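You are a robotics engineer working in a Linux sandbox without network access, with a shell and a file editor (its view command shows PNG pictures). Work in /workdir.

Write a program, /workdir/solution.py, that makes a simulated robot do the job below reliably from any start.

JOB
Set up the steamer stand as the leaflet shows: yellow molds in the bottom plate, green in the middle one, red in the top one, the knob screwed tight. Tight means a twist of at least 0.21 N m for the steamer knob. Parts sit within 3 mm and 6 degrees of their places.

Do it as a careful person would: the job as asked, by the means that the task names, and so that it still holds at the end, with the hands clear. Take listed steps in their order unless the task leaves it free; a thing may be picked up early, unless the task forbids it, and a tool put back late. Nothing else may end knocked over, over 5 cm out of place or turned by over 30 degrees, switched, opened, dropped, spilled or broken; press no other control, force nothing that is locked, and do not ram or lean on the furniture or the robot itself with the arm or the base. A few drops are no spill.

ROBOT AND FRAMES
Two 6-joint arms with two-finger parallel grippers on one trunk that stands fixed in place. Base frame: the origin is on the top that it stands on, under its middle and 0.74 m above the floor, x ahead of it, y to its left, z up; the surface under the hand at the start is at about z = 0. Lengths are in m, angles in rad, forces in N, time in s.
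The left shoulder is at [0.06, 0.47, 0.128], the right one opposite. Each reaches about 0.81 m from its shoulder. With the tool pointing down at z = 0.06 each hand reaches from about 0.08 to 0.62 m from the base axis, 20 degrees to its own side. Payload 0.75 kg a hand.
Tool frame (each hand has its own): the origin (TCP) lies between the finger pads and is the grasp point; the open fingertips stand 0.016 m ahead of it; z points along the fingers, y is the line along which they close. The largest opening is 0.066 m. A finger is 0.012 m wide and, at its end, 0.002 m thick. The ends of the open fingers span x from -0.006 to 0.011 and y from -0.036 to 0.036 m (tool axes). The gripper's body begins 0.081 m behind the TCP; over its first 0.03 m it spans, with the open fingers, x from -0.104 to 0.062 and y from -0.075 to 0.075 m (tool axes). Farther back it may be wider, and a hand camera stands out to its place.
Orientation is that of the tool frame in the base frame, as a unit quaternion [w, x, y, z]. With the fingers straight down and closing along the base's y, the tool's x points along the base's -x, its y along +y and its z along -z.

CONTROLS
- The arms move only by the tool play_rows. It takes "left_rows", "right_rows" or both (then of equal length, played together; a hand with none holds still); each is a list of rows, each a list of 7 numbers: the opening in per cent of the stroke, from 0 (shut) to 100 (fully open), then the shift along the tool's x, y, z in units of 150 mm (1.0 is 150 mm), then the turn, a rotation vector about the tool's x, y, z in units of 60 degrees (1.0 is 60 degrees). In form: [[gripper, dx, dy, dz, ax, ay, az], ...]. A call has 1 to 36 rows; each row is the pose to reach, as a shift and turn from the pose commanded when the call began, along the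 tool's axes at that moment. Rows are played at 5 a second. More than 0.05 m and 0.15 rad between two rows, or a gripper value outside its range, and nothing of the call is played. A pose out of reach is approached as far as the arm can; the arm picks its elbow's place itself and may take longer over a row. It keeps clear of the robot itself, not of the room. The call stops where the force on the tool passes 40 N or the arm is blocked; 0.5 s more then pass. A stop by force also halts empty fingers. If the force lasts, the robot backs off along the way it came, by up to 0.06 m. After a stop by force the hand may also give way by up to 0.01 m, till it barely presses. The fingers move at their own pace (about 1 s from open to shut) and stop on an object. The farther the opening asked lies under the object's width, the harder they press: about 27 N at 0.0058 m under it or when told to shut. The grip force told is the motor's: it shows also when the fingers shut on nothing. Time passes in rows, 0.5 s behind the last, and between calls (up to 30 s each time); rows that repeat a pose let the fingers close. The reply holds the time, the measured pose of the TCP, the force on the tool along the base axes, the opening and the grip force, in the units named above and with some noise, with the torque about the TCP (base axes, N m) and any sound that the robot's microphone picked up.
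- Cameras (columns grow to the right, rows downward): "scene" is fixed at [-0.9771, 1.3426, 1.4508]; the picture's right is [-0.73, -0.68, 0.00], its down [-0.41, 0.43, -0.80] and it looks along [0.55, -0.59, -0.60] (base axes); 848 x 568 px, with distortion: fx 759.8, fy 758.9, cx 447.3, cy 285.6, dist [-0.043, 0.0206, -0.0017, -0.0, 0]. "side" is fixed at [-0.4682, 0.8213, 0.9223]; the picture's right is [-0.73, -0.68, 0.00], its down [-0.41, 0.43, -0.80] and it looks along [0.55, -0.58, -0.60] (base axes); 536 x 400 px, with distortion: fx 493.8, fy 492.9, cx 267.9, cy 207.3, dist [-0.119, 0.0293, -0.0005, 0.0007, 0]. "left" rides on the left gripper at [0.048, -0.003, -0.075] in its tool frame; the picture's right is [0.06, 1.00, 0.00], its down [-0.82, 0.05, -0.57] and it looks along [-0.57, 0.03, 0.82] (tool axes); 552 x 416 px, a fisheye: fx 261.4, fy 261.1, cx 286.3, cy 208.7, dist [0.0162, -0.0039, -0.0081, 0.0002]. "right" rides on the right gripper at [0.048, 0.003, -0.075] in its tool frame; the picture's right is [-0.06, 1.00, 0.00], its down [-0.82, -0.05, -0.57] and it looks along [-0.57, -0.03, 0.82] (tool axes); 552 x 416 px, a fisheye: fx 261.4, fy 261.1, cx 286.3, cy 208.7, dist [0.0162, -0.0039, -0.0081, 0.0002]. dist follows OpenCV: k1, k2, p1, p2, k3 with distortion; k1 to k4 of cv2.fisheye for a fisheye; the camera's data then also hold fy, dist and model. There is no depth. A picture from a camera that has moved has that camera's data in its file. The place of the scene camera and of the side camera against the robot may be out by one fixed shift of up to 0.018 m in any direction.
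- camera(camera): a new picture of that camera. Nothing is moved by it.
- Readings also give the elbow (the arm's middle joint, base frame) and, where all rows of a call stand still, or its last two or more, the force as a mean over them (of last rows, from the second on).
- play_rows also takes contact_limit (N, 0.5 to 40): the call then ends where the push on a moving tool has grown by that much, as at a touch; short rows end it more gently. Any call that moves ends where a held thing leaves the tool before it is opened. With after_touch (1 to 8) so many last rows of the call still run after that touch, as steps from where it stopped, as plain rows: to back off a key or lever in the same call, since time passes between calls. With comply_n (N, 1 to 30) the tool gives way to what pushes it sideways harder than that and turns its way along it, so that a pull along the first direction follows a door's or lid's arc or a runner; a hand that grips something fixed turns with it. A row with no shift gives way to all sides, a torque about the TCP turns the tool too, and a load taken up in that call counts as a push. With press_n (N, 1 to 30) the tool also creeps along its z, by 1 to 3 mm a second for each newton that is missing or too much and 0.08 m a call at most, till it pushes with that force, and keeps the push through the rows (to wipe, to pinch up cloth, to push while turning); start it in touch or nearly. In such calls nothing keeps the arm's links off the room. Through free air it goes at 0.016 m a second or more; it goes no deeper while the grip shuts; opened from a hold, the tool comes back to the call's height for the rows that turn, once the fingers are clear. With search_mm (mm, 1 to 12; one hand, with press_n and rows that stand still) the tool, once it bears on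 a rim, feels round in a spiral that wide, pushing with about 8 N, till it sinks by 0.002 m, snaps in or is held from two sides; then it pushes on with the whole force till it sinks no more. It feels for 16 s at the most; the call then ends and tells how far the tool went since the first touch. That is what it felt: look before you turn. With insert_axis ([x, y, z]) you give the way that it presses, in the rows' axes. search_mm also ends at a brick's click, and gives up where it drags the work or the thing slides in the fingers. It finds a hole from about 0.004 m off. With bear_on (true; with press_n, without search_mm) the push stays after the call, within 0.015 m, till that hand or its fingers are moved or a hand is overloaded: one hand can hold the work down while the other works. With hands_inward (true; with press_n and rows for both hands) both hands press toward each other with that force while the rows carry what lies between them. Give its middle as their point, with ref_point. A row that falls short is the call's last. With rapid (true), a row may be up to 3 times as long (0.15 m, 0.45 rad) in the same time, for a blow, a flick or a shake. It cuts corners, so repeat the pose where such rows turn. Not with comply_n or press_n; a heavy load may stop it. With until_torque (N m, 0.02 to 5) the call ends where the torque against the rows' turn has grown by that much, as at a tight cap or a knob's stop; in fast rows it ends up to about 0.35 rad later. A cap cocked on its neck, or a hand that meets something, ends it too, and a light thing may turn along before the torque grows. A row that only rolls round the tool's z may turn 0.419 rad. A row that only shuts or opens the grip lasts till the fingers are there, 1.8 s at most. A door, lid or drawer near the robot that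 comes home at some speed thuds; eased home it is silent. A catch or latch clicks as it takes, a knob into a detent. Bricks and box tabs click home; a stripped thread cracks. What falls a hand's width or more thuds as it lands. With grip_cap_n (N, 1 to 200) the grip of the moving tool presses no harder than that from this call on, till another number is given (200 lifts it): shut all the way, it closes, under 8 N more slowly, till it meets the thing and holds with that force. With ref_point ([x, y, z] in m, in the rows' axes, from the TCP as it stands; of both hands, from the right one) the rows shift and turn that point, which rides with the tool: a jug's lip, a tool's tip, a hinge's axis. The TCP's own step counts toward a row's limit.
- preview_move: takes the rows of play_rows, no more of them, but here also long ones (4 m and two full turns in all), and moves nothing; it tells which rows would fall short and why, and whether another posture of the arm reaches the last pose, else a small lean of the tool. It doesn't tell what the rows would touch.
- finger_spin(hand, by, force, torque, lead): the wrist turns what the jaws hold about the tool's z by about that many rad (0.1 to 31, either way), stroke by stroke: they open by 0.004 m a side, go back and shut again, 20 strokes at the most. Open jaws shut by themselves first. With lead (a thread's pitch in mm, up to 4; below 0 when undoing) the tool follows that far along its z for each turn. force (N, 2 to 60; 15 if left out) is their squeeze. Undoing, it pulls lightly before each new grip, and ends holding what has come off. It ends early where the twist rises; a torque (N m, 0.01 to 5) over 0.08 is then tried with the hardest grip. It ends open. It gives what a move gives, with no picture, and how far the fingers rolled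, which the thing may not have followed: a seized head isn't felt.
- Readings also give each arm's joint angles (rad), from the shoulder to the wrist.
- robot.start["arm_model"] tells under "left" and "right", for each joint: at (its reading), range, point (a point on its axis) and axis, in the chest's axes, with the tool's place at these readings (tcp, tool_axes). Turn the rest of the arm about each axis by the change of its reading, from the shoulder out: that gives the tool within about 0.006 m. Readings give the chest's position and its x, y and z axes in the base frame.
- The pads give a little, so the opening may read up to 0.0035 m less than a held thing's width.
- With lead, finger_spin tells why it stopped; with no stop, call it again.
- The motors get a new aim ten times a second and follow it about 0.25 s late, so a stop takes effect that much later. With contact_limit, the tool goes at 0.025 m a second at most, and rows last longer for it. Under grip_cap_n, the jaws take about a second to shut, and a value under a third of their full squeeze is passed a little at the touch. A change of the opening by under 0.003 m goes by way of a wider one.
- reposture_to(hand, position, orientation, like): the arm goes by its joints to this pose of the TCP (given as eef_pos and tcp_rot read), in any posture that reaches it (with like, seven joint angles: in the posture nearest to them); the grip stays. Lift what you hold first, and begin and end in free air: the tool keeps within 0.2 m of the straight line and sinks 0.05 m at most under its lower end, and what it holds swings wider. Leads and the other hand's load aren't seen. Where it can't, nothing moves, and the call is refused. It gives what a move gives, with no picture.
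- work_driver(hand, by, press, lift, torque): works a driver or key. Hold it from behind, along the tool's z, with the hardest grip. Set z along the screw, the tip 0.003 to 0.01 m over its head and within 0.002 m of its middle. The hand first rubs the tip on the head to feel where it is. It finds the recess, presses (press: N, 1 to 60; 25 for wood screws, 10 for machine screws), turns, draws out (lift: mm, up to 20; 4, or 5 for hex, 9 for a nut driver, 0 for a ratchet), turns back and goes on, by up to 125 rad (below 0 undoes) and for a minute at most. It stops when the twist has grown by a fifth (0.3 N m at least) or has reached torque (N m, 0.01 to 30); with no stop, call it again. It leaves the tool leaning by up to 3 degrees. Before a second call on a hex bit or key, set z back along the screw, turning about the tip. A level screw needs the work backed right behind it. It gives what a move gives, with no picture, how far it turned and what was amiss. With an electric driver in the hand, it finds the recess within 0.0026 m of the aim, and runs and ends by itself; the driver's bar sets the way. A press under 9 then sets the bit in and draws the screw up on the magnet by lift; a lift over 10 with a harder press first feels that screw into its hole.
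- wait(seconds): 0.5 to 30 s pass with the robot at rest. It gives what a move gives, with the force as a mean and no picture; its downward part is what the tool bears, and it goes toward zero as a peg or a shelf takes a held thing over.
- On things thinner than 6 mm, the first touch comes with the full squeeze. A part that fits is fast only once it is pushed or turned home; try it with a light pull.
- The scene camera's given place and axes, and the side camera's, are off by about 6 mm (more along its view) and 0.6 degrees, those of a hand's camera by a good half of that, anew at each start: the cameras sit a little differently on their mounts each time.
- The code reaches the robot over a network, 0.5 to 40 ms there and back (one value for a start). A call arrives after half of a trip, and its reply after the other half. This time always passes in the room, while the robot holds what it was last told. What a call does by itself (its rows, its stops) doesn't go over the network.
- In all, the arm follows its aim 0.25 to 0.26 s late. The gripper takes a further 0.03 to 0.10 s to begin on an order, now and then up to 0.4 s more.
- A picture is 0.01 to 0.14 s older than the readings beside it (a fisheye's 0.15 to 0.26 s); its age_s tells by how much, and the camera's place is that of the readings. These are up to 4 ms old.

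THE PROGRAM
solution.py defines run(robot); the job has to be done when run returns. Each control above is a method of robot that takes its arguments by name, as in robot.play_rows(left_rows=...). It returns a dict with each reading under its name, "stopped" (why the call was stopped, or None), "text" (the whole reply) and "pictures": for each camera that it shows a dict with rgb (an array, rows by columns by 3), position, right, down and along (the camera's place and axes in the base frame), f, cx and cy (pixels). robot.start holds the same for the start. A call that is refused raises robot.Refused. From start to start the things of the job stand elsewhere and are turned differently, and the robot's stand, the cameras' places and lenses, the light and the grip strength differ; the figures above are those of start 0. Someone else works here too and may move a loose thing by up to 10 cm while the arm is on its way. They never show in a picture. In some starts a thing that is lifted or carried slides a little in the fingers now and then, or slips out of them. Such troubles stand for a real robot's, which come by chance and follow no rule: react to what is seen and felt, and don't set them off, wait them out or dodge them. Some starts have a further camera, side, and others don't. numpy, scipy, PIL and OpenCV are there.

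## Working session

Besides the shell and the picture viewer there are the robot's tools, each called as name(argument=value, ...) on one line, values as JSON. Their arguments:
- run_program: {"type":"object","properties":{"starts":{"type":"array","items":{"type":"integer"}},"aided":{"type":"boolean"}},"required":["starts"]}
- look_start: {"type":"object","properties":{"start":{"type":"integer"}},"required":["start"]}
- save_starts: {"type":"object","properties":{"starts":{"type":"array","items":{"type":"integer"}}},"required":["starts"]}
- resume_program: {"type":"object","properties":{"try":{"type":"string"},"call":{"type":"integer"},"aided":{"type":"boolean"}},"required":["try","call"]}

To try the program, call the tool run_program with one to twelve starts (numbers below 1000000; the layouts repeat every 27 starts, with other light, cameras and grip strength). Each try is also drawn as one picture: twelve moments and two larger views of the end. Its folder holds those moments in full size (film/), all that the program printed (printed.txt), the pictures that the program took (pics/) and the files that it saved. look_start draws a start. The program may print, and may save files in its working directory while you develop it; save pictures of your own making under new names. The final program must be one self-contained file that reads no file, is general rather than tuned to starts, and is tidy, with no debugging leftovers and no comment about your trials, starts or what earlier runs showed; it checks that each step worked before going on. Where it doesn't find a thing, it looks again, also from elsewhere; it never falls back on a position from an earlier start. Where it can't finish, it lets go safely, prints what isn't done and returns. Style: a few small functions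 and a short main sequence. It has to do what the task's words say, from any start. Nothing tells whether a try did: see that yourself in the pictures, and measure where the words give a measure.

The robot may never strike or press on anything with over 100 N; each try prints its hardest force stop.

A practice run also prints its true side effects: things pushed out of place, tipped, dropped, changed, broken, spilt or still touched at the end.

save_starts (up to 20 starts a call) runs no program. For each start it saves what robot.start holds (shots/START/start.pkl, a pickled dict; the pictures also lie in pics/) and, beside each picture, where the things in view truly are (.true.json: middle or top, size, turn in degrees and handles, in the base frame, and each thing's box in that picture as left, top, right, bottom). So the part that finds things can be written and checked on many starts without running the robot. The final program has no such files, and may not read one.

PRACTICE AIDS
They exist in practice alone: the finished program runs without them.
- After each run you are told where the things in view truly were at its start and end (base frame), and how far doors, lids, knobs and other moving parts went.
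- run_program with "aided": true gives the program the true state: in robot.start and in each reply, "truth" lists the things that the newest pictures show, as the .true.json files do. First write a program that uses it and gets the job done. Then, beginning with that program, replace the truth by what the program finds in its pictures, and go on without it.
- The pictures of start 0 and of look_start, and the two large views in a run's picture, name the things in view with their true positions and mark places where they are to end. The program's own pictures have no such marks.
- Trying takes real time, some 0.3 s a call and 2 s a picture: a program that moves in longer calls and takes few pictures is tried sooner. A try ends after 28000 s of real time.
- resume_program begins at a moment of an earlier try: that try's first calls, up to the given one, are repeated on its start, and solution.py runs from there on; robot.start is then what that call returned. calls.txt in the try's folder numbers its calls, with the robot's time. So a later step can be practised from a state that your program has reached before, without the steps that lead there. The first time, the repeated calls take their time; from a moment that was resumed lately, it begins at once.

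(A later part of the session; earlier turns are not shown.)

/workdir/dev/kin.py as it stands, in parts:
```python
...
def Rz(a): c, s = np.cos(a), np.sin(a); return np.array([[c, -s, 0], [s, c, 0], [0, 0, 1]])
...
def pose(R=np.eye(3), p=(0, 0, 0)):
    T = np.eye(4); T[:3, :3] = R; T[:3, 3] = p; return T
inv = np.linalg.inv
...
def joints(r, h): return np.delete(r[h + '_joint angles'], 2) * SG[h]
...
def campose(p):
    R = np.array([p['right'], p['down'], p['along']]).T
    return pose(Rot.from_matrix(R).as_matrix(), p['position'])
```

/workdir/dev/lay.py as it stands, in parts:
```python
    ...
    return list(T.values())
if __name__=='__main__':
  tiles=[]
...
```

run_program(starts=[0,27,54])

```text
start 0: the program ran to its end; ended at 167 s after 117 calls; force stops 0; side effects: none; picture: runs/004_start0/film.png
truly, at the start (base frame, m): steamer foot middle [0.223, 0.068, 0.091], turned 30.0 degrees; steamer plate middle [0.217, 0.468, 0.033], turned -179.0 degrees; batter mold middle [0.245, -0.101, 0.024], turned -95.0 degrees; batter mold middle [0.302, -0.241, 0.024], turned -95.0 degrees; batter mold middle [0.378, -0.18, 0.024], turned -95.0 degrees; steamer plate middle [0.201, 0.259, 0.033], turned 29.0 degrees; batter mold middle [0.239, -0.167, 0.024], turned -95.0 degrees; batter mold middle [0.315, -0.107, 0.024], turned -95.0 degrees; batter mold middle [0.372, -0.247, 0.024], turned -95.0 degrees; steamer plate middle [0.399, 0.347, 0.033], turned -32.0 degrees; batter mold middle [0.233, -0.234, 0.024], turned -95.0 degrees; batter mold middle [0.309, -0.174, 0.024], turned -95.0 degrees; batter mold middle [0.404, -0.101, 0.024], turned -109.0 degrees; steamer knob middle [0.296, -0.311, 0.028], turned -95.0 degrees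; steamer mold board middle [0.305, -0.207, 0.005], turned -95.0 degrees; steamer stand leaflet middle [0.586, -0.038, 0.133], turned -87.0 degrees
truly, at the end (base frame, m): steamer foot middle [0.223, 0.068, 0.091], turned 30.0 degrees; steamer plate middle [0.217, 0.468, 0.033], turned -179.0 degrees; batter mold middle [0.245, -0.101, 0.024], turned -95.0 degrees; batter mold middle [0.302, -0.241, 0.024], turned -95.0 degrees; batter mold middle [0.378, -0.18, 0.024], turned -95.0 degrees; steamer plate middle [0.201, 0.259, 0.033], turned 29.0 degrees; batter mold middle [0.239, -0.167, 0.024], turned -95.0 degrees; batter mold middle [0.345, -0.108, 0.024], turned -98.0 degrees; batter mold middle [0.372, -0.247, 0.024], turned -95.0 degrees; steamer plate middle [0.399, 0.347, 0.033], turned -32.0 degrees; batter mold middle [0.233, -0.234, 0.024], turned -95.0 degrees; batter mold middle [0.309, -0.174, 0.024], turned -95.0 degrees; batter mold middle [0.404, -0.101, 0.024], turned -109.0 degrees; steamer knob middle [0.296, -0.311, 0.028], turned -95.0 degrees; steamer plate board middle [0.333, 0.349, 0.005], turned -92.0 degrees; steamer mold board middle [0.305, -0.207, 0.005], turned -95.0 degrees
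every row is in reach
left hand would fall short: row 1 (row 1: the arm is stretched; short by 0.356 m and 0.0 rad; no clear posture reaches the last pose from here)

start 27: the program ran to its end; ended at 168 s after 117 calls; force stops 0; side effects: none; picture: runs/004_start27/film.png
truly, at the start (base frame, m): steamer foot middle [0.223, 0.068, 0.091], turned 30.0 degrees; steamer plate middle [0.217, 0.468, 0.033], turned -179.0 degrees; batter mold middle [0.245, -0.101, 0.024], turned -95.0 degrees; batter mold middle [0.302, -0.241, 0.024], turned -95.0 degrees; batter mold middle [0.378, -0.18, 0.024], turned -95.0 degrees; steamer plate middle [0.201, 0.259, 0.033], turned 29.0 degrees; batter mold middle [0.239, -0.167, 0.024], turned -95.0 degrees; batter mold middle [0.315, -0.107, 0.024], turned -95.0 degrees; batter mold middle [0.372, -0.247, 0.024], turned -95.0 degrees; steamer plate middle [0.399, 0.347, 0.033], turned -32.0 degrees; batter mold middle [0.233, -0.234, 0.024], turned -95.0 degrees; batter mold middle [0.309, -0.174, 0.024], turned -95.0 degrees; batter mold middle [0.404, -0.101, 0.024], turned -109.0 degrees; steamer knob middle [0.296, -0.311, 0.028], turned -95.0 degrees; steamer mold board middle [0.305, -0.207, 0.005], turned -95.0 degrees; steamer plate board middle [0.333, 0.349, 0.005], turned -92.0 degrees
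truly, at the end (base frame, m): steamer foot middle [0.223, 0.068, 0.091], turned 30.0 degrees; steamer plate middle [0.217, 0.468, 0.033], turned -179.0 degrees; batter mold middle [0.245, -0.101, 0.024], turned -95.0 degrees; batter mold middle [0.302, -0.241, 0.024], turned -95.0 degrees; batter mold middle [0.378, -0.18, 0.024], turned -95.0 degrees; steamer plate middle [0.201, 0.259, 0.033], turned 29.0 degrees; batter mold middle [0.239, -0.167, 0.024], turned -95.0 degrees; batter mold middle [0.315, -0.107, 0.024], turned -95.0 degrees; batter mold middle [0.372, -0.247, 0.024], turned -95.0 degrees; steamer plate middle [0.399, 0.347, 0.033], turned -32.0 degrees; batter mold middle [0.233, -0.234, 0.024], turned -95.0 degrees; batter mold middle [0.309, -0.174, 0.024], turned -95.0 degrees; batter mold middle [0.404, -0.101, 0.024], turned -109.0 degrees; steamer knob middle [0.296, -0.311, 0.028], turned -95.0 degrees; steamer plate board middle [0.333, 0.349, 0.005], turned -92.0 degrees; steamer mold board middle [0.305, -0.207, 0.005], turned -95.0 degrees
every row is in reach
left hand would fall short: row 1 (row 1: the arm is stretched; short by 0.356 m and 0.0 rad; no clear posture reaches the last pose from here)

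start 54: the program ran to its end; ended at 165 s after 117 calls; force stops 0; side effects: none; picture: runs/004_start54/film.png
truly, at the start (base frame, m): steamer foot middle [0.223, 0.068, 0.091], turned 30.0 degrees; steamer plate middle [0.217, 0.468, 0.033], turned -179.0 degrees; batter mold middle [0.245, -0.1, 0.024], turned -95.0 degrees; batter mold middle [0.302, -0.24, 0.024], turned -95.0 degrees; batter mold middle [0.378, -0.18, 0.024], turned -95.0 degrees; steamer plate middle [0.201, 0.259, 0.033], turned 29.0 degrees; batter mold middle [0.239, -0.167, 0.024], turned -95.0 degrees; batter mold middle [0.315, -0.107, 0.024], turned -95.0 degrees; batter mold middle [0.372, -0.247, 0.024], turned -95.0 degrees; steamer plate middle [0.399, 0.347, 0.033], turned -32.0 degrees; batter mold middle [0.233, -0.234, 0.024], turned -95.0 degrees; batter mold middle [0.309, -0.174, 0.024], turned -95.0 degrees; batter mold middle [0.404, -0.101, 0.024], turned -109.0 degrees; steamer knob middle [0.296, -0.311, 0.028], turned -95.0 degrees; steamer mold board middle [0.306, -0.207, 0.005], turned -95.0 degrees; steamer plate board middle [0.333, 0.349, 0.005], turned -92.0 degrees
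truly, at the end (base frame, m): steamer foot middle [0.223, 0.068, 0.091], turned 30.0 degrees; steamer plate middle [0.217, 0.468, 0.033], turned -179.0 degrees; batter mold middle [0.245, -0.1, 0.024], turned -95.0 degrees; batter mold middle [0.302, -0.24, 0.024], turned -95.0 degrees; batter mold middle [0.378, -0.18, 0.024], turned -95.0 degrees; steamer plate middle [0.201, 0.259, 0.033], turned 29.0 degrees; batter mold middle [0.239, -0.167, 0.024], turned -95.0 degrees; batter mold middle [0.315, -0.107, 0.024], turned -95.0 degrees; batter mold middle [0.372, -0.247, 0.024], turned -95.0 degrees; steamer plate middle [0.399, 0.347, 0.033], turned -32.0 degrees; batter mold middle [0.233, -0.234, 0.024], turned -95.0 degrees; batter mold middle [0.309, -0.174, 0.024], turned -95.0 degrees; batter mold middle [0.404, -0.101, 0.024], turned -109.0 degrees; steamer knob middle [0.296, -0.311, 0.028], turned -95.0 degrees; steamer plate board middle [0.333, 0.349, 0.005], turned -92.0 degrees; steamer mold board middle [0.306, -0.207, 0.005], turned -95.0 degrees
every row is in reach
left hand would fall short: row 1 (row 1: the arm is stretched; short by 0.356 m and 0.0 rad; no clear posture reaches the last pose from here)
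```

```bash
cd /workdir/dev; python3 -c "
from kin import *
import pickle
np.set_printoptions(linewidth=200,suppress=True)
L=[pickle.load(open(f'../runs/004_start{s}/log.pkl','rb'))[1] for s in (0,27,54)]
for i,e in enumerate(L[0]):
    if e[0]=='pic' or 24<i<48: continue
    h=e[1]
    print(i,h[0],e[2].round(2) if i>47 else ((e[2]-L[0][0][2])*1000).round().astype(int),*[((joints(l[i][3],h)-e[2])*1000).round().astype(int) for l in L[:2]])
im=[e[3]['pictures'][e[1]]['rgb'][...,::-1] for e in L[0] if e[0]=='pic']
print(len(im))
while len(im)<32: im.append(im[0]*0)
cv2.imwrite('v.png',cv2.resize(np.vstack([np.hstack(im[i*4:i*4+4]) for i in range(4)]),None,fx=.8,fy=.8,interpolation=cv2.INTER_AREA))
cv2.imwrite('v2.png',cv2.resize(np.vstack([np.hstack(im[i*4:i*4+4]) for i in range(4,8)]),None,fx=.8,fy=.8,interpolation=cv2.INTER_AREA))
"
```

```text
0 l [0 0 0 0 0 0] [-7 22 -2  0  4 -5] [-4 20 -4  0  4  0]
1 r [1233    0    0    0    0 1233] [ 5 22 -4  0  4  2] [ 5 20 -1  0  1  5]
2 l [0 0 0 0 0 0] [-5 20 -1  0  3 -5] [-4 19  1  0  3  2]
3 l [ 6  4 -4  8  8 12] [-4 15  5 -6 -4 -7] [-3 15  5 -5  2 -3]
4 l [12  8 -8 16 16 24] [-3 11  9 -6  1 -5] [-2 11  9 -6  1  0]
5 l [ 18  12 -12  24  24  36] [-6  7 11 -5  1  1] [-4  7 13 -1  0 -5]
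6 l [ 24  16 -16  32  32  48] [-5  6 14 -8  2 -3] [-3  3 17 -4 -1 -6]
7 l [ 30  20 -20  40  40  60] [-7  6 16  0 -1 -9] [-2  6 18 -7 -2 -1]
8 l [ 24  16 -16  32  32  48] [-1 10 12  3  4  3] [ 4 10 12  1  0  4]
9 l [ 18  12 -12  24  24  36] [ 5 14  8  2  7  6] [ 6 14  8  2  7 11]
10 l [12  8 -8 16 16 24] [ 5 18  4  1  1 11] [ 7 18  4  1  2  7]
11 l [ 6  4 -4  8  8 12] [ 3 18  2  4  3  4] [ 4 22  0  2  5  9]
12 l [0 0 0 0 0 0] [ 0 19 -1  5  3 -2] [ 3 20  1  0  1  3]
13 l [ -6  -4   4  -8  -8 -12] [ 6 19  1  1  4  5] [ 6 21 -1  1  4  8]
14 l [-12  -8   8 -16 -16 -24] [ 1 18  2  6  1  5] [ 3 20  0  4  5  1]
15 l [-18 -12  12 -24 -24 -36] [ 2 20  1  3  2  3] [ 2 20  0  3  2  4]
16 l [-24 -16  16 -32 -32 -48] [ 3 19  1  6  3  1] [-1 19  1  4  3  1]
17 l [-30 -20  20 -40 -40 -60] [ 4 21 -1  3  6  8] [ 2 19  2  7  4  8]
18 l [-24 -16  16 -32 -32 -48] [-2 15  4 -3 -4 -4] [-4 12  8 -3 -7 -6]
19 l [-18 -12  12 -24 -24 -36] [-5 11  8 -6 -1 -4] [-5  8 14 -6 -3 -2]
20 l [-12  -8   8 -16 -16 -24] [-2  7 12 -7 -1  1] [-4  6 16 -8 -1 -6]
21 l [ -6  -4   4  -8  -8 -12] [-8  3 16 -1 -2 -7] [-8  3 20 -1 -2 -6]
22 l [0 0 0 0 0 0] [ -7   3  19  -3  -1 -11] [ -9   8  15  -3  -1 -11]
23 l [ 6  4 -4  8  8 12] [-4  4 17 -5 -2 -5] [-4  8 16  1 -2 -2]
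24 l [ 6  4 -4  8  8 12] [-4  6 16 -5  0 -5] [-4  8 14  1 -2 -2]
48 r [0.72 0.18 1.48 0.23 1.75 0.73] [-3  1 21 -4 -7 -4] [-2  5 16 -4 -2 -6]
50 r [0.67 0.32 1.59 0.32 1.65 0.63] [ 4  4  8 -6 -3  6] [ 4  4  4 -3 -1  6]
52 r [0.56 0.05 1.98 0.58 1.16 1.36] [  7  23   4  -5  -1 -10] [ 7 21  2 -7  1 -4]
54 r [ 0.71 -0.18  2.24  0.41  0.66  2.35] [-5 19  2  2  3 -7] [-3 21  0 -3  5 -4]
56 r [ 0.71 -0.27  2.04  0.31  0.93  2.5 ] [-1 14 22  4 -5 -9] [ -1  14  23   6  -3 -11]
58 r [ 0.75 -0.01  2.23  0.49  0.5   2.29] [-6  4  1  3  7 -6] [-5  3  3 -8  3  5]
60 r [ 0.31 -0.29  2.5   0.66  0.7   1.77] [ 9 12  4 -8 -5  9] [ 11  16  -2 -17  -3  16]
62 r [ 0.59 -0.11  2.22 -0.    1.04  1.64] [-7  1 17  5 -5  2] [-5  3 16  3 -3 -1]
64 r [ 1.09 -0.04  2.15 -0.39  0.91  1.31] [-4  6 15  3  0  4] [-4  5 15  7  6  4]
66 r [ 0.46 -0.1   2.32  0.67  0.8  -1.56] [ 5 17  3 -9 -3  9] [ 4 17  4 -4 -3  2]
68 r [ 0.95  0.25  1.65 -0.2   1.53 -0.58] [ -5   4  17   4  -3 -10] [-6  9 12  4 -1 -8]
70 r [ 1.12  0.13  1.86 -0.52  1.32 -1.15] [-2 25  1  3  4 10] [-4 27 -1  5  0  5]
72 r [ 1.02 -0.16  2.21 -0.49  0.72 -2.16] [ 5 21  3 -3  1 12] [ 5 19  4 -5 -1  8]
74 r [ 0.77  0.15  1.74  0.    1.25 -2.72] [ 4  6 17 -2 -7  2] [ 4  2 19  0 -2  7]
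76 r [ 0.62 -0.21  1.73  0.    1.62 -2.87] [ 4 17 20  0 -8  1] [ 5 17 19  0 -4  8]
78 l [-0.37 -0.08  1.8  -0.13  1.75 -0.37] [-3  2  2  0 -3 -2] [-6  5  0  0  1 -4]
80 l [-0.37  0.    2.   -0.18  1.63 -0.34] [-5  3 -1  2  1 -5] [-1  3  3  2 -4  0]
82 l [-0.72  0.03  2.12 -0.34  1.41 -0.59] [ 3  0  1  7 -2  6] [ 5  2  5  7 -2  4]
84 l [-0.98 -0.23  2.3  -0.    1.07  0.06] [ 6 16 -1 -3  3 -1] [ 7 13  4 -5  0  2]
86 l [-0.94 -0.55  2.65 -0.11  0.52  0.19] [ -8  10   4   9   3 -14] [-10  11   0  16   4 -17]
88 l [-0.93 -0.18  2.13  0.48  1.43  1.04] [-2  3 16 -5 -4 -6] [-2  3 12 -5  0 -4]
90 l [-0.86 -0.53  2.42  0.48  0.95  2.06] [-5 13  3 -2  3 -4] [-5 11 -1 -2  6 -4]
92 l [-0.47 -0.12  2.3   0.46  0.54  2.32] [-5  3 16 -2  6  2] [-5  2 21  2  5 -5]
94 l [-1.   -0.32  1.95  0.46  1.24  2.05] [ 7 18 21 -1 -5  7] [ 6 19 17 -1 -1  7]
96 l [-1.36  0.    1.62  0.41  1.18  2.22] [-1  3 20  4  2 -6] [ 6  6 18  1 -3 -6]
98 l [-1.08 -0.04  1.59 -0.08  1.44  0.49] [-6 21 17  4  2  4] [-4 23 15  8  2  2]
100 l [-1.05 -0.19  2.03 -0.24  0.82  0.47] [-5 22 -2  4 12  7] [-3 19  3  4  7  7]
102 l [-1.03 -0.08  2.29 -0.54  0.41  0.81] [-2  6  0  1  9  6] [ -5   4   2  15   4 -19]
104 l [-0.62 -0.21  1.73 -0.    1.62  0.78] [-4 15 19 -5 -1  4] [-7 19 19  0 -6 -3]
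106 l [-0.64 -0.1   1.99  0.24  1.51  0.71] [ 5  4  1 -2  0  5] [ 5  6 -1 -8  1  5]
108 l [-0.64 -0.1   1.99  0.24  1.51  0.71] [ 2  4  5 -1 -2 -1] [ 2  7 -1 -2  1  5]
110 l [-0.64 -0.1   1.99  0.24  1.51  0.71] [ 2  7  5 -1  1 -1] [ 2  7 -1 -1  0  1]
32
```

View /workdir/dev/v.png

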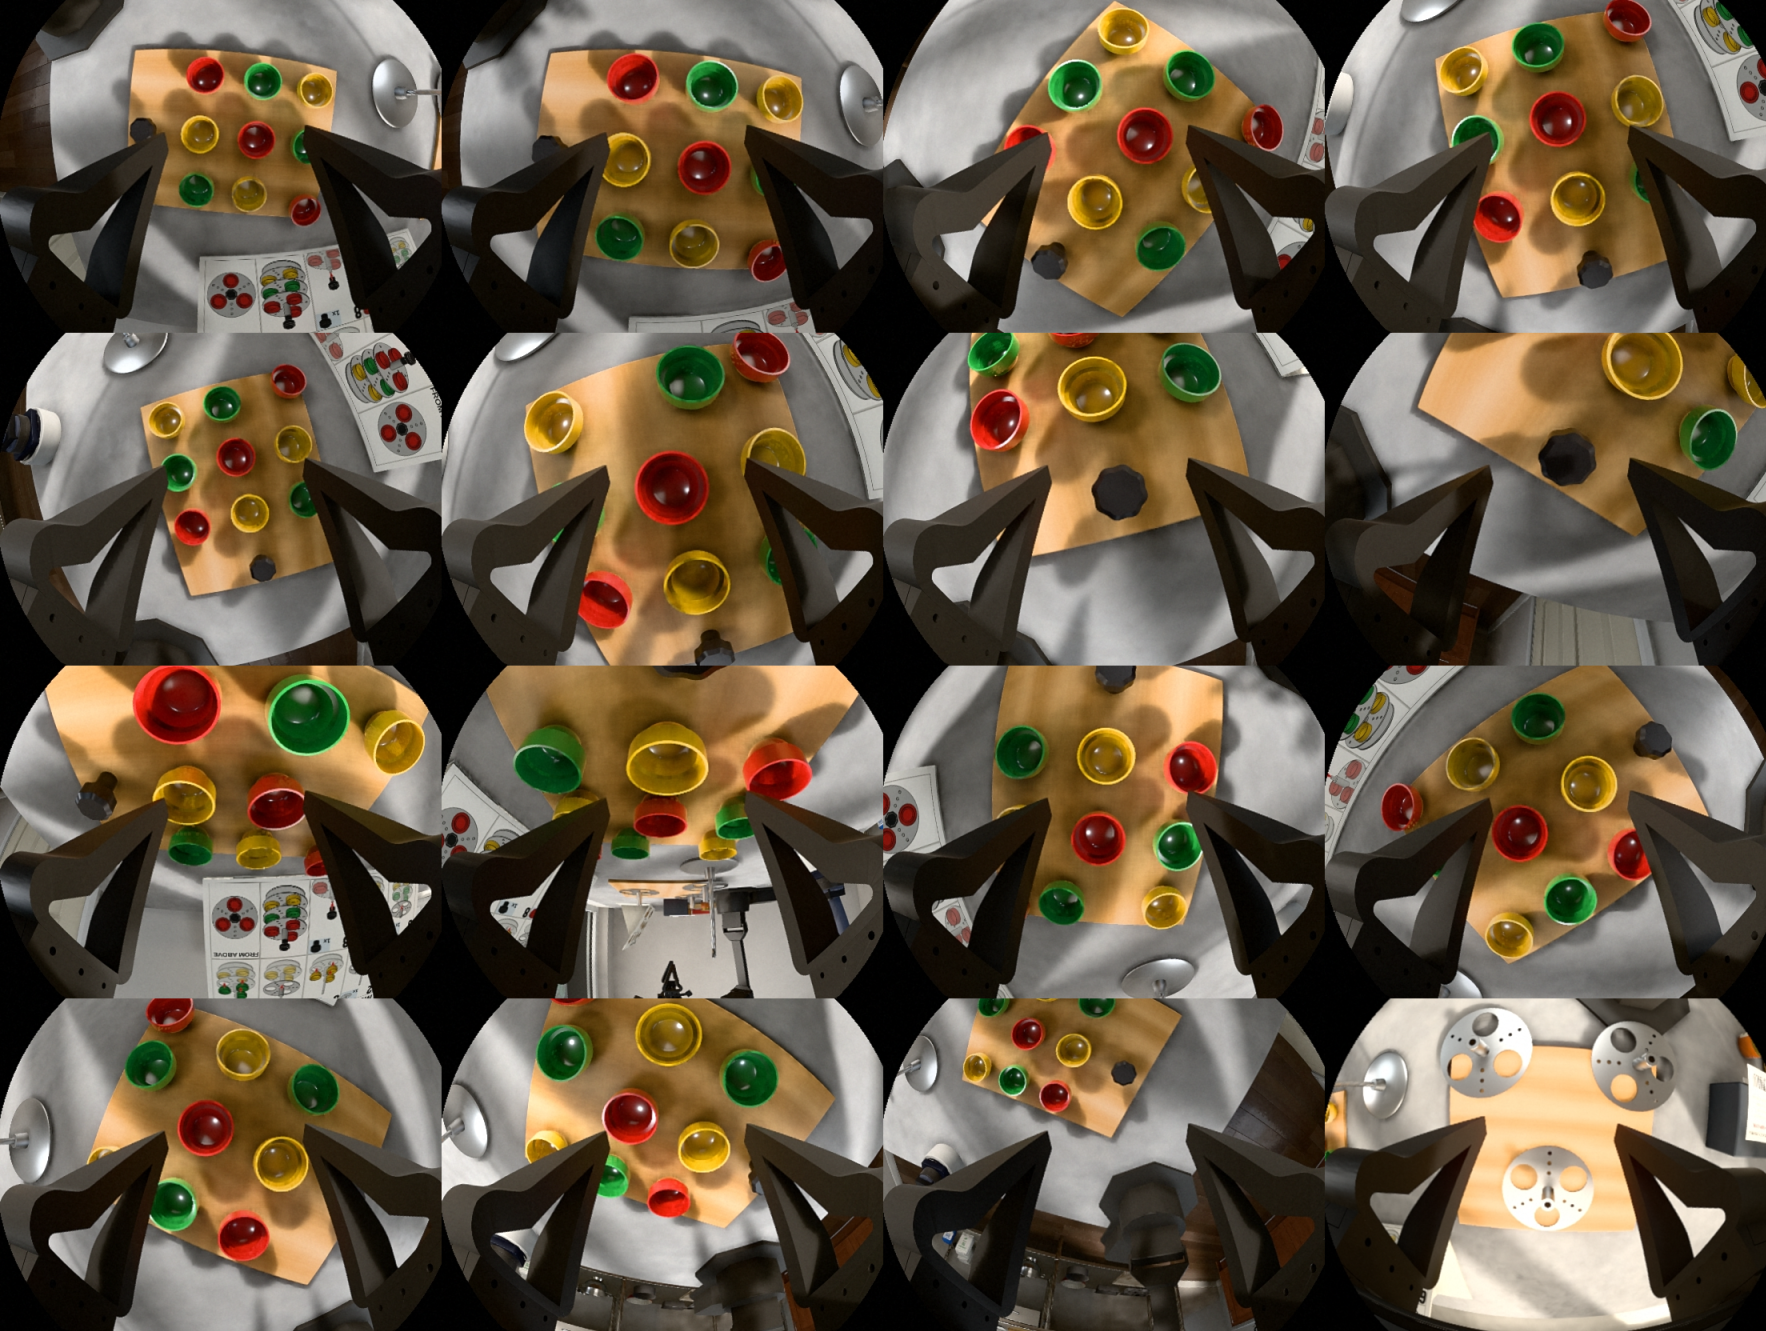

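View /workdir/dev/v2.png

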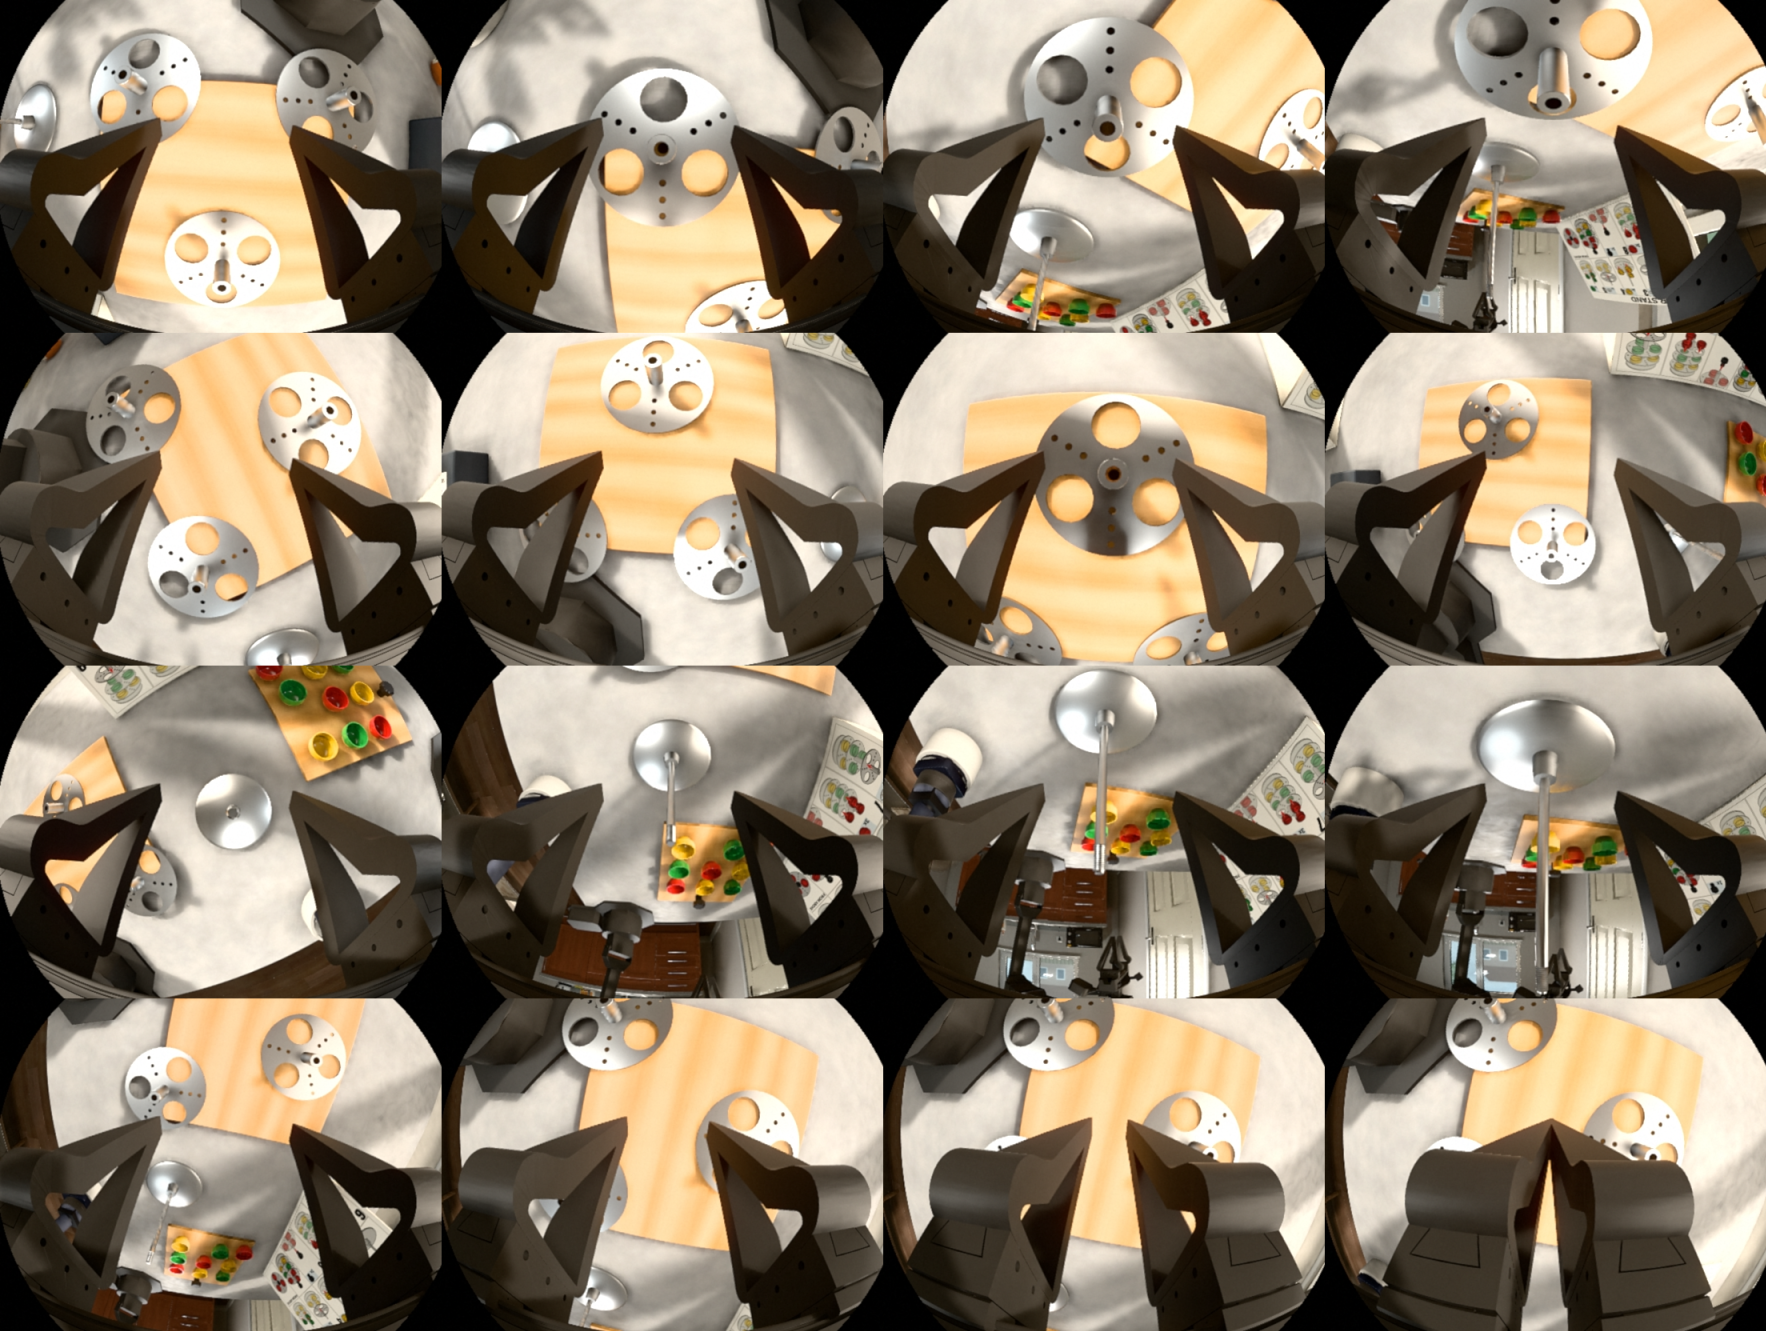

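```bash
cd /workdir/dev; cat > util.py <<'E'
from kin import *
import pickle,json,glob
np.set_printoptions(linewidth=200,suppress=True,precision=4)
def pics(run):
    st,L=pickle.load(open(f'/workdir/runs/{run}/log.pkl','rb'))
    out=[]
    for i,e in enumerate(L):
        if e[0]=='pic':
            p=dict(e[3]['pictures'][e[1]]); p['hand']=e[1]; p['r']=L[i-1][3]; p['qc']=e[2]; out.append(p)
    return out
def crop(rgb,cx,cy,w,h,k):
    im=cv2.getRectSubPix(np.ascontiguousarray(rgb[...,::-1]),(w,h),(cx-.5,cy-.5))
    return cv2.resize(im,None,fx=k,fy=k,interpolation=cv2.INTER_CUBIC)
def sheet(ims,n,name='v.png',k=1):
    ims=list(ims)
    while len(ims)%n: ims.append(ims[0]*0)
    im=np.vstack([np.hstack(ims[i:i+n]) for i in range(0,len(ims),n)])
    if k!=1: im=cv2.resize(im,None,fx=k,fy=k,interpolation=cv2.INTER_AREA if k<1 else cv2.INTER_CUBIC)
    cv2.imwrite('/workdir/dev/'+name,im)
E
python3 -c "
from util import *
P=pics('004_start0');Q=pics('004_start27')
s13=cv2.imread('../shots/13/pics/000_scene.png')[...,::-1]
g=lambda im:(255*(im/255.)**.5).astype(np.uint8)
sheet([crop(P[17]['rgb'],275,185,80,80,5),crop(P[19]['rgb'],285,100,80,80,5),crop(P[26]['rgb'],272,230,80,80,5),crop(P[27]['rgb'],275,125,80,80,5),
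g(crop(P[6]['rgb'],295,198,80,80,5)),g(crop(P[8]['rgb'],120,160,80,80,5)),crop(P[9]['rgb'],280,115,100,100,4),crop(P[9]['rgb'],275,195,80,80,5),
g(crop(s13,600,240,50,50,8)),crop(s13,565,300,50,50,8),crop(s13,395,230,50,50,8),crop(P[24]['rgb'],290,182,50,50,8)],4)
"
```

```text
(no output)
```

View /workdir/dev/v.png

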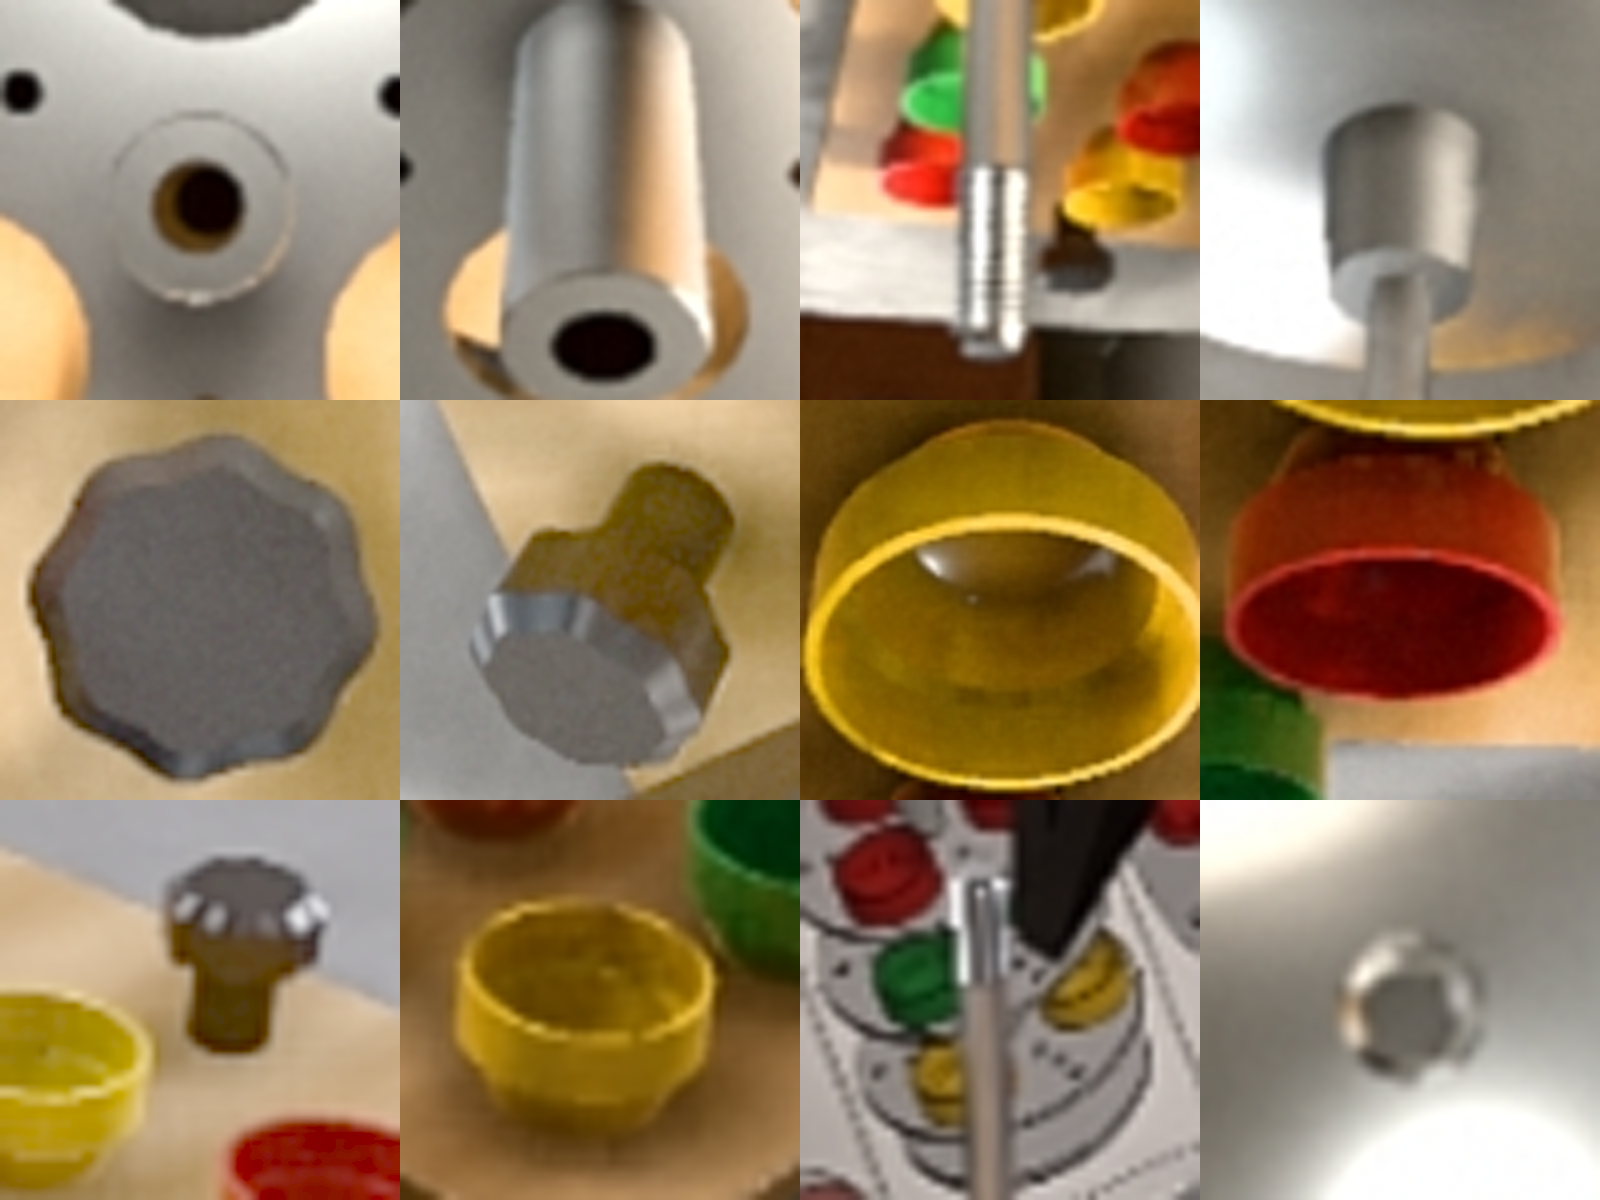

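```bash
cd /workdir/dev; cat > vis0.py <<'E'
from util import *
from scipy.optimize import least_squares
def apply(T,P): return P@T[:3,:3].T+T[:3,3]
def proj(p,P):
    r=np.hypot(P[...,0],P[...,1])+1e-12; t=np.arctan2(r,P[...,2]); k=p['dist']; t2=t*t
    s=t*(1+t2*(k[0]+t2*(k[1]+t2*(k[2]+t2*k[3]))))/r
    return np.stack([p['cx']+p['f']*s*P[...,0],p['cy']+p['fy']*s*P[...,1]],-1)
def ray(p,uv):
    K=np.array([[p['f'],0,p['cx']],[0,p['fy'],p['cy']],[0,0,1]])
    x=cv2.fisheye.undistortPoints(np.array(uv,float).reshape(-1,1,2),K,np.array(p['dist'])).reshape(-1,2)
    d=np.c_[x,np.ones(len(x))]; return d/np.linalg.norm(d,axis=1)[:,None]
def samp(im,uv): return cv2.remap(im,uv[...,0].astype(np.float32),uv[...,1].astype(np.float32),cv2.INTER_LINEAR)
def twist(x): return pose(Rot.from_rotvec(x[3:6]).as_matrix(),x[:3])
def circle(c,r,n):
    a=np.arange(n)*2*np.pi/n; u=np.c_[np.cos(a),np.sin(a),0*a]
    return np.c_[np.array(c)+r*u,-u[:,1],u[:,0],0*a]
G0=np.array([.042,.019,.028,.042,.056,.003,.004,.043])
def plate(g=G0,hub=True):
    m=[circle((0,0,0),.066,90)]
    for k in range(3):
        m.append(circle(Rz(k*2*np.pi/3)[:,0]*g[0],g[1],36))
        for j in (2,3,4): m.append(circle(-Rz(k*2*np.pi/3)[:,0]*g[j],g[5],8))
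    if hub: m.append(circle((0,0,g[7]),g[6],24))
    return np.vstack(m)
def prep(p):
    im=cv2.GaussianBlur(p['rgb'].astype(np.float32),(0,0),.7); p['im']=im
    p['gx']=cv2.Scharr(im,-1,1,0)/32; p['gy']=cv2.Scharr(im,-1,0,1)/32
def edges(p,T,M,w):
    uv=proj(p,apply(T,M[:,:3])); t=proj(p,apply(T,M[:,:3]+1e-4*M[:,3:6]))-uv
    n=np.c_[t[:,1],-t[:,0]]; n/=np.linalg.norm(n,axis=1)[:,None]
    s=np.arange(-w-1,w+1.01,.5); S=uv[:,None]+s[None,:,None]*n[:,None]
    gx,gy=samp(p['gx'],S),samp(p['gy'],S)
    g=np.linalg.norm(gx*n[:,None,:1]+gy*n[:,None,1:],axis=2); o=np.linalg.norm(gx*n[:,None,1:]-gy*n[:,None,:1],axis=2)
    g=cv2.GaussianBlur(g,(5,1),1.,sigmaY=1e-3)
    pk=(g[:,1:-1]>=g[:,:-2])&(g[:,1:-1]>g[:,2:])&(g[:,1:-1]>2*o[:,1:-1])&(g[:,1:-1]>4)
    sc=pk*np.sqrt(g[:,1:-1])*np.exp(-.5*(s[1:-1]/w)**2*2)
    i=sc.argmax(1)+1; a=np.arange(len(i)); l,c,r=g[a,i-1],g[a,i],g[a,i+1]
    d=s[i]+.25*(l-r)/np.minimum(l-2*c+r,-1e-6)
    return uv+d[:,None]*n,n,pk.any(1)
def fit(p,T,M,ws=(6,5,4,3,2,1.5)):
    for w in ws:
        e,n,ok=edges(p,T,M,w)
        f=lambda x:np.r_[((proj(p,apply(T@twist(x),M[ok,:3]))-e[ok])*n[ok]).sum(1),x*[20,20,20,5,5,5]]
        o=least_squares(f,np.zeros(6),loss='cauchy',f_scale=w/4,max_nfev=8,x_scale=[1,1,1,10,10,10]); T=T@twist(o.x)
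    return T,(np.abs(o.fun[:-6])<.7).sum()/len(M)
def findplates(p,C,z=.012,res=.002):
    xs=np.arange(.05,.6,res); ys=np.arange(0,.62,res)
    X,Y=np.meshgrid(xs,ys); uv=proj(p,apply(inv(C),np.stack([X,Y,0*X+z],-1)))
    im=cv2.GaussianBlur(samp(p['im'],uv),(0,0),.7); gx,gy=cv2.Scharr(im,-1,1,0)/32,cv2.Scharr(im,-1,0,1)/32
    t=((gx+1j*gy)**2).sum(2); t/=np.abs(t)+30
    F=cv2.GaussianBlur(np.dstack([t.real,t.imag]).astype(np.float32),(0,0),1.)
    best=[]
    for a in np.radians(np.arange(0,120,6)):
        M=plate(hub=False); P=M[:,:3]@Rz(a).T; D=M[:,3:]@Rz(a).T; K=np.zeros((71,71,2),np.float32); v=-(D[:,0]+1j*D[:,1])**2
        np.add.at(K,(np.rint(P[:,1]/res+35).astype(int),np.rint(P[:,0]/res+35).astype(int)),np.c_[v.real,v.imag]/len(M))
        best.append(cv2.filter2D(F[...,0],-1,K[...,0])+cv2.filter2D(F[...,1],-1,K[...,1]))
    best=np.array(best); S=best.max(0); out=[]
    for k in range(4):
        i,j=np.unravel_index(S.argmax(),S.shape); out.append((S[i,j],pose(Rz(np.radians(6*best[:,i,j].argmax())),(xs[j],ys[i],z))))
        S[np.hypot(X-xs[j],Y-ys[i])<.08]=0
    return out
def draw(im,p,T,M,k=1,col=(255,0,255)):
    for u in proj(p,apply(T,M[:,:3])): cv2.circle(im,tuple(np.rint(((u+.5)*k-.5)*16).astype(int)),12,col,-1,cv2.LINE_AA,4)
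if __name__=='__main__':
    obs=[]
    for run in (0,27,54):
        for i,p in enumerate(pics(f'004_start{run}')):
            if p['hand']!='left' or i>29: continue
            prep(p); C=campose(p); o=[]
            for s,T in findplates(p,C):
                T,q=fit(p,inv(C)@T,plate(hub=False))
                if q>.35: obs.append((run,i,T)); W=C@T; o.append(f'{s:.2f} {q:.2f} {W[:3,3].round(3)} {np.degrees(W[:2,2]).round(1)}')
            if run==0: print(run,i,*o,sep=' | ')
    pickle.dump(obs,open('obs.pkl','wb'))
E
time python3 vis0.py
```

```text
0 | 15 | 0.63 0.62 [0.394 0.349 0.009] [ 0.2 -0. ] | 0.61 0.57 [0.2   0.252 0.011] [ 0.  -0.5] | 0.53 0.58 [0.206 0.462 0.011] [ 0.6 -0. ]
0 | 16 | 0.66 0.53 [0.395 0.352 0.011] [ 0.6 -1.3] | 0.48 0.43 [0.201 0.255 0.01 ] [-0.7 -0.7] | 0.36 0.39 [0.208 0.464 0.014] [ 1.  -0.3]
0 | 17 | 0.52 0.48 [0.197 0.257 0.012] [ 2.1 -0.8]
0 | 18 | 0.47 0.43 [0.197 0.258 0.01 ] [-0.1 -0.4]
0 | 19 | 0.42 0.46 [0.197 0.256 0.01 ] [2.3 1. ] | 0.20 0.36 [0.389 0.353 0.003] [1.8 1.4]
0 | 20 | 0.61 0.56 [0.206 0.257 0.011] [-1.3  1. ] | 0.58 0.50 [0.4   0.354 0.012] [-0.8  1.3] | 0.46 0.51 [0.212 0.467 0.007] [-0.9  1.2]
0 | 21 | 0.61 0.54 [0.399 0.349 0.009] [0.5 1.8] | 0.44 0.38 [0.206 0.253 0.015] [-0.5  0.9]
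0 | 22 | 0.58 0.55 [0.402 0.346 0.01 ] [-0.3  2.6]
0 | 23 | 0.65 0.59 [0.201 0.25  0.012] [1.2 1.3] | 0.59 0.65 [0.395 0.347 0.006] [-0.6  2.5]
0 | 24
0 | 25
0 | 26
0 | 27
0 | 28 | 0.64 0.67 [0.392 0.351 0.009] [-0.2  0.1] | 0.56 0.61 [0.199 0.253 0.011] [ 0.3 -0.3]
0 | 29 | 0.40 0.40 [0.209 0.465 0.009] [-1.4  0.6]
real	0m15.216s
user	0m14.551s
sys	0m0.732s
```

```bash
cd /workdir/dev; cat > geo1.py <<'E'
from vis0 import *
obs=pickle.load(open('obs.pkl','rb')); P={r:pics(f'004_start{r}') for r in (0,27,54)}
for r in P:
    for p in P[r]: prep(p)
g=G0.copy()
for it in range(8):
    E=[]; new=[]
    for r,i,T in obs:
        p=P[r][i]; M=plate(g); T,q=fit(p,T,M,(3,2)); new.append((r,i,T)); E.append((p,T,*edges(p,T,M,3 if it<3 else 2)))
    obs=new
    H=np.zeros((8,8)); b=np.zeros(8); rs=[]
    for p,T,e,n,ok in E:
        f=lambda x:((proj(p,apply(T@twist(x),plate(g+x[6:])[ok,:3]))-e[ok])*n[ok]).sum(1)
        r0=f(np.zeros(14)); J=np.array([(f(d)-r0)/1e-6 for d in np.eye(14)*1e-6]).T; w=1/(1+(r0/(1 if it<3 else .5))**2)
        A=J.T@(J*w[:,None]); v=J.T@(r0*w); S=A[6:,:6]@inv(A[:6,:6]); H+=A[6:,6:]-S@A[:6,6:]; b+=v[6:]-S@v[:6]; rs.append(np.median(np.abs(r0)))
    g=g-np.linalg.solve(H,b); print((g*1000).round(2),np.mean(rs))
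pickle.dump((g,obs),open('obs2.pkl','wb'))
ims=[]
for r,i,T in obs:
    p=P[r][i]; W=campose(p)@T
    if r!=0 : print(r,i,(W[:3,3]*1000).round(1),np.degrees(W[:2,2]).round(1),round(np.degrees(np.arctan2(W[1,0],W[0,0]))%120,1))
    if (r,i) in((0,18),(27,19),(54,22)) and T[2,3]<.2:
        im=cv2.resize(p['rgb'][...,::-1],None,fx=2,fy=2,interpolation=cv2.INTER_CUBIC); draw(im,p,T,plate(g),2); ims.append(im[:600,280:860])
sheet(ims,3)
E
python3 geo1.py
```

```text
[40.41 18.89 27.96 41.95 55.94  2.53  4.08 42.24] 0.4762921119463921
[40.02 19.05 27.96 41.94 55.93  2.47  4.1  42.  ] 0.22849091195181392
[39.93 19.09 27.96 41.94 55.93  2.46  4.11 41.92] 0.18919631862984002
[39.92 19.11 27.96 41.94 55.94  2.46  4.11 41.87] 0.18287574036315718
[39.91 19.11 27.96 41.94 55.94  2.46  4.11 41.84] 0.1815852688247687
[39.91 19.11 27.97 41.95 55.94  2.46  4.11 41.84] 0.1815116749836166
[39.91 19.11 27.97 41.94 55.94  2.46  4.11 41.83] 0.18181551432543966
[39.91 19.11 27.97 41.94 55.94  2.46  4.11 41.83] 0.18206405918583118
27 15 [393.6 351.1  19.1] [ 0.7 -0.5] 0.4
27 15 [200.8 253.7  20. ] [ 0.8 -0.7] 61.8
27 15 [206.2 463.4  22.6] [ 0.7 -0.4] 93.7
27 16 [396.4 353.3  18.4] [ 0.6 -1. ] 0.5
27 16 [203.6 255.8  18.2] [ 0.5 -1.2] 61.8
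27 16 [208.7 465.5  22. ] [ 0.4 -0.9] 93.7
27 18 [197.1 260.3  19.6] [0.3 0.1] 62.2
27 20 [205.4 254.4  19.5] [-1.3  0.6] 61.5
27 20 [211.8 464.   16.6] [-1.3  0.9] 93.6
27 20 [398.9 350.9  22.5] [-1.3  0.7] 0.2
27 21 [397.2 349.5  19.1] [-0.1  2. ] 0.4
27 21 [204.  252.5  22.5] [-0.2  1.6] 61.7
27 22 [398.7 346.2  19.9] [-0.3  2.1] 0.4
27 23 [393.3 345.4  17. ] [-0.1  2.4] 0.4
27 23 [200.4 248.6  20.1] [0.3 2. ] 61.8
27 24 [382.5 348.3   8.8] [1.1 1.3] 120.0
27 24 [189.5 252.5  14.1] [1.7 1.8] 61.9
27 28 [393.2 355.4  20.3] [-0.1 -0.2] 0.8
27 28 [200.7 256.4  19.5] [ 0.2 -0.2] 62.1
27 29 [210.  464.7  18.6] [-1.2  0.7] 93.9
27 29 [397.5 353.1  20.5] [-1.1 -0.2] 0.4
54 15 [395.  354.3  11.8] [ 1.  -0.2] 0.4
54 15 [202.1 257.1  12.3] [ 0.5 -0.6] 61.8
54 15 [207.5 466.8  14. ] [ 0.6 -0.1] 93.7
54 16 [396.4 356.   11.7] [ 0.5 -0.8] 0.4
54 16 [203.3 259.   11.5] [ 0.4 -0.9] 61.7
54 16 [209.  468.6  14.8] [ 0.5 -0.5] 93.7
54 17 [199.2 261.1  13.3] [ 0.7 -0.8] 61.9
54 18 [201.1 259.5  12.7] [0.6 0.2] 62.1
54 18 [394.2 358.   10. ] [0.5 0.1] 0.9
54 19 [200.3 258.7  13. ] [1.9 1. ] 61.7
54 20 [207.1 254.2  12.6] [-0.8  0.6] 61.6
54 20 [400.3 351.1  14. ] [-0.7  0.9] 0.4
54 20 [212.9 463.8   9.2] [-0.8  1.3] 93.7
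54 21 [397.2 347.6  11.5] [0.2 1.8] 0.3
54 21 [204.2 251.2  15.8] [-0.1  1.7] 61.6
54 22 [399.7 343.7  11.8] [0.  1.6] 0.3
54 23 [200.3 247.4  13.4] [0.8 1.9] 61.7
54 23 [393.7 344.6   8.7] [-0.2  2. ] 0.2
54 24 [188.6 250.7   8.2] [1.5 2.2] 61.6
54 24 [382.5 348.4   1.4] [1.1 1.6] 0.2
54 28 [395.1 351.9  11.9] [0.6 0.1] 0.5
54 28 [201.8 254.   12.8] [ 0.7 -0.1] 61.9
54 29 [212.6 465.   11.2] [-0.5  0.6] 93.9
54 29 [400.3 353.   13.2] [-0.4  0.4] 0.5
```

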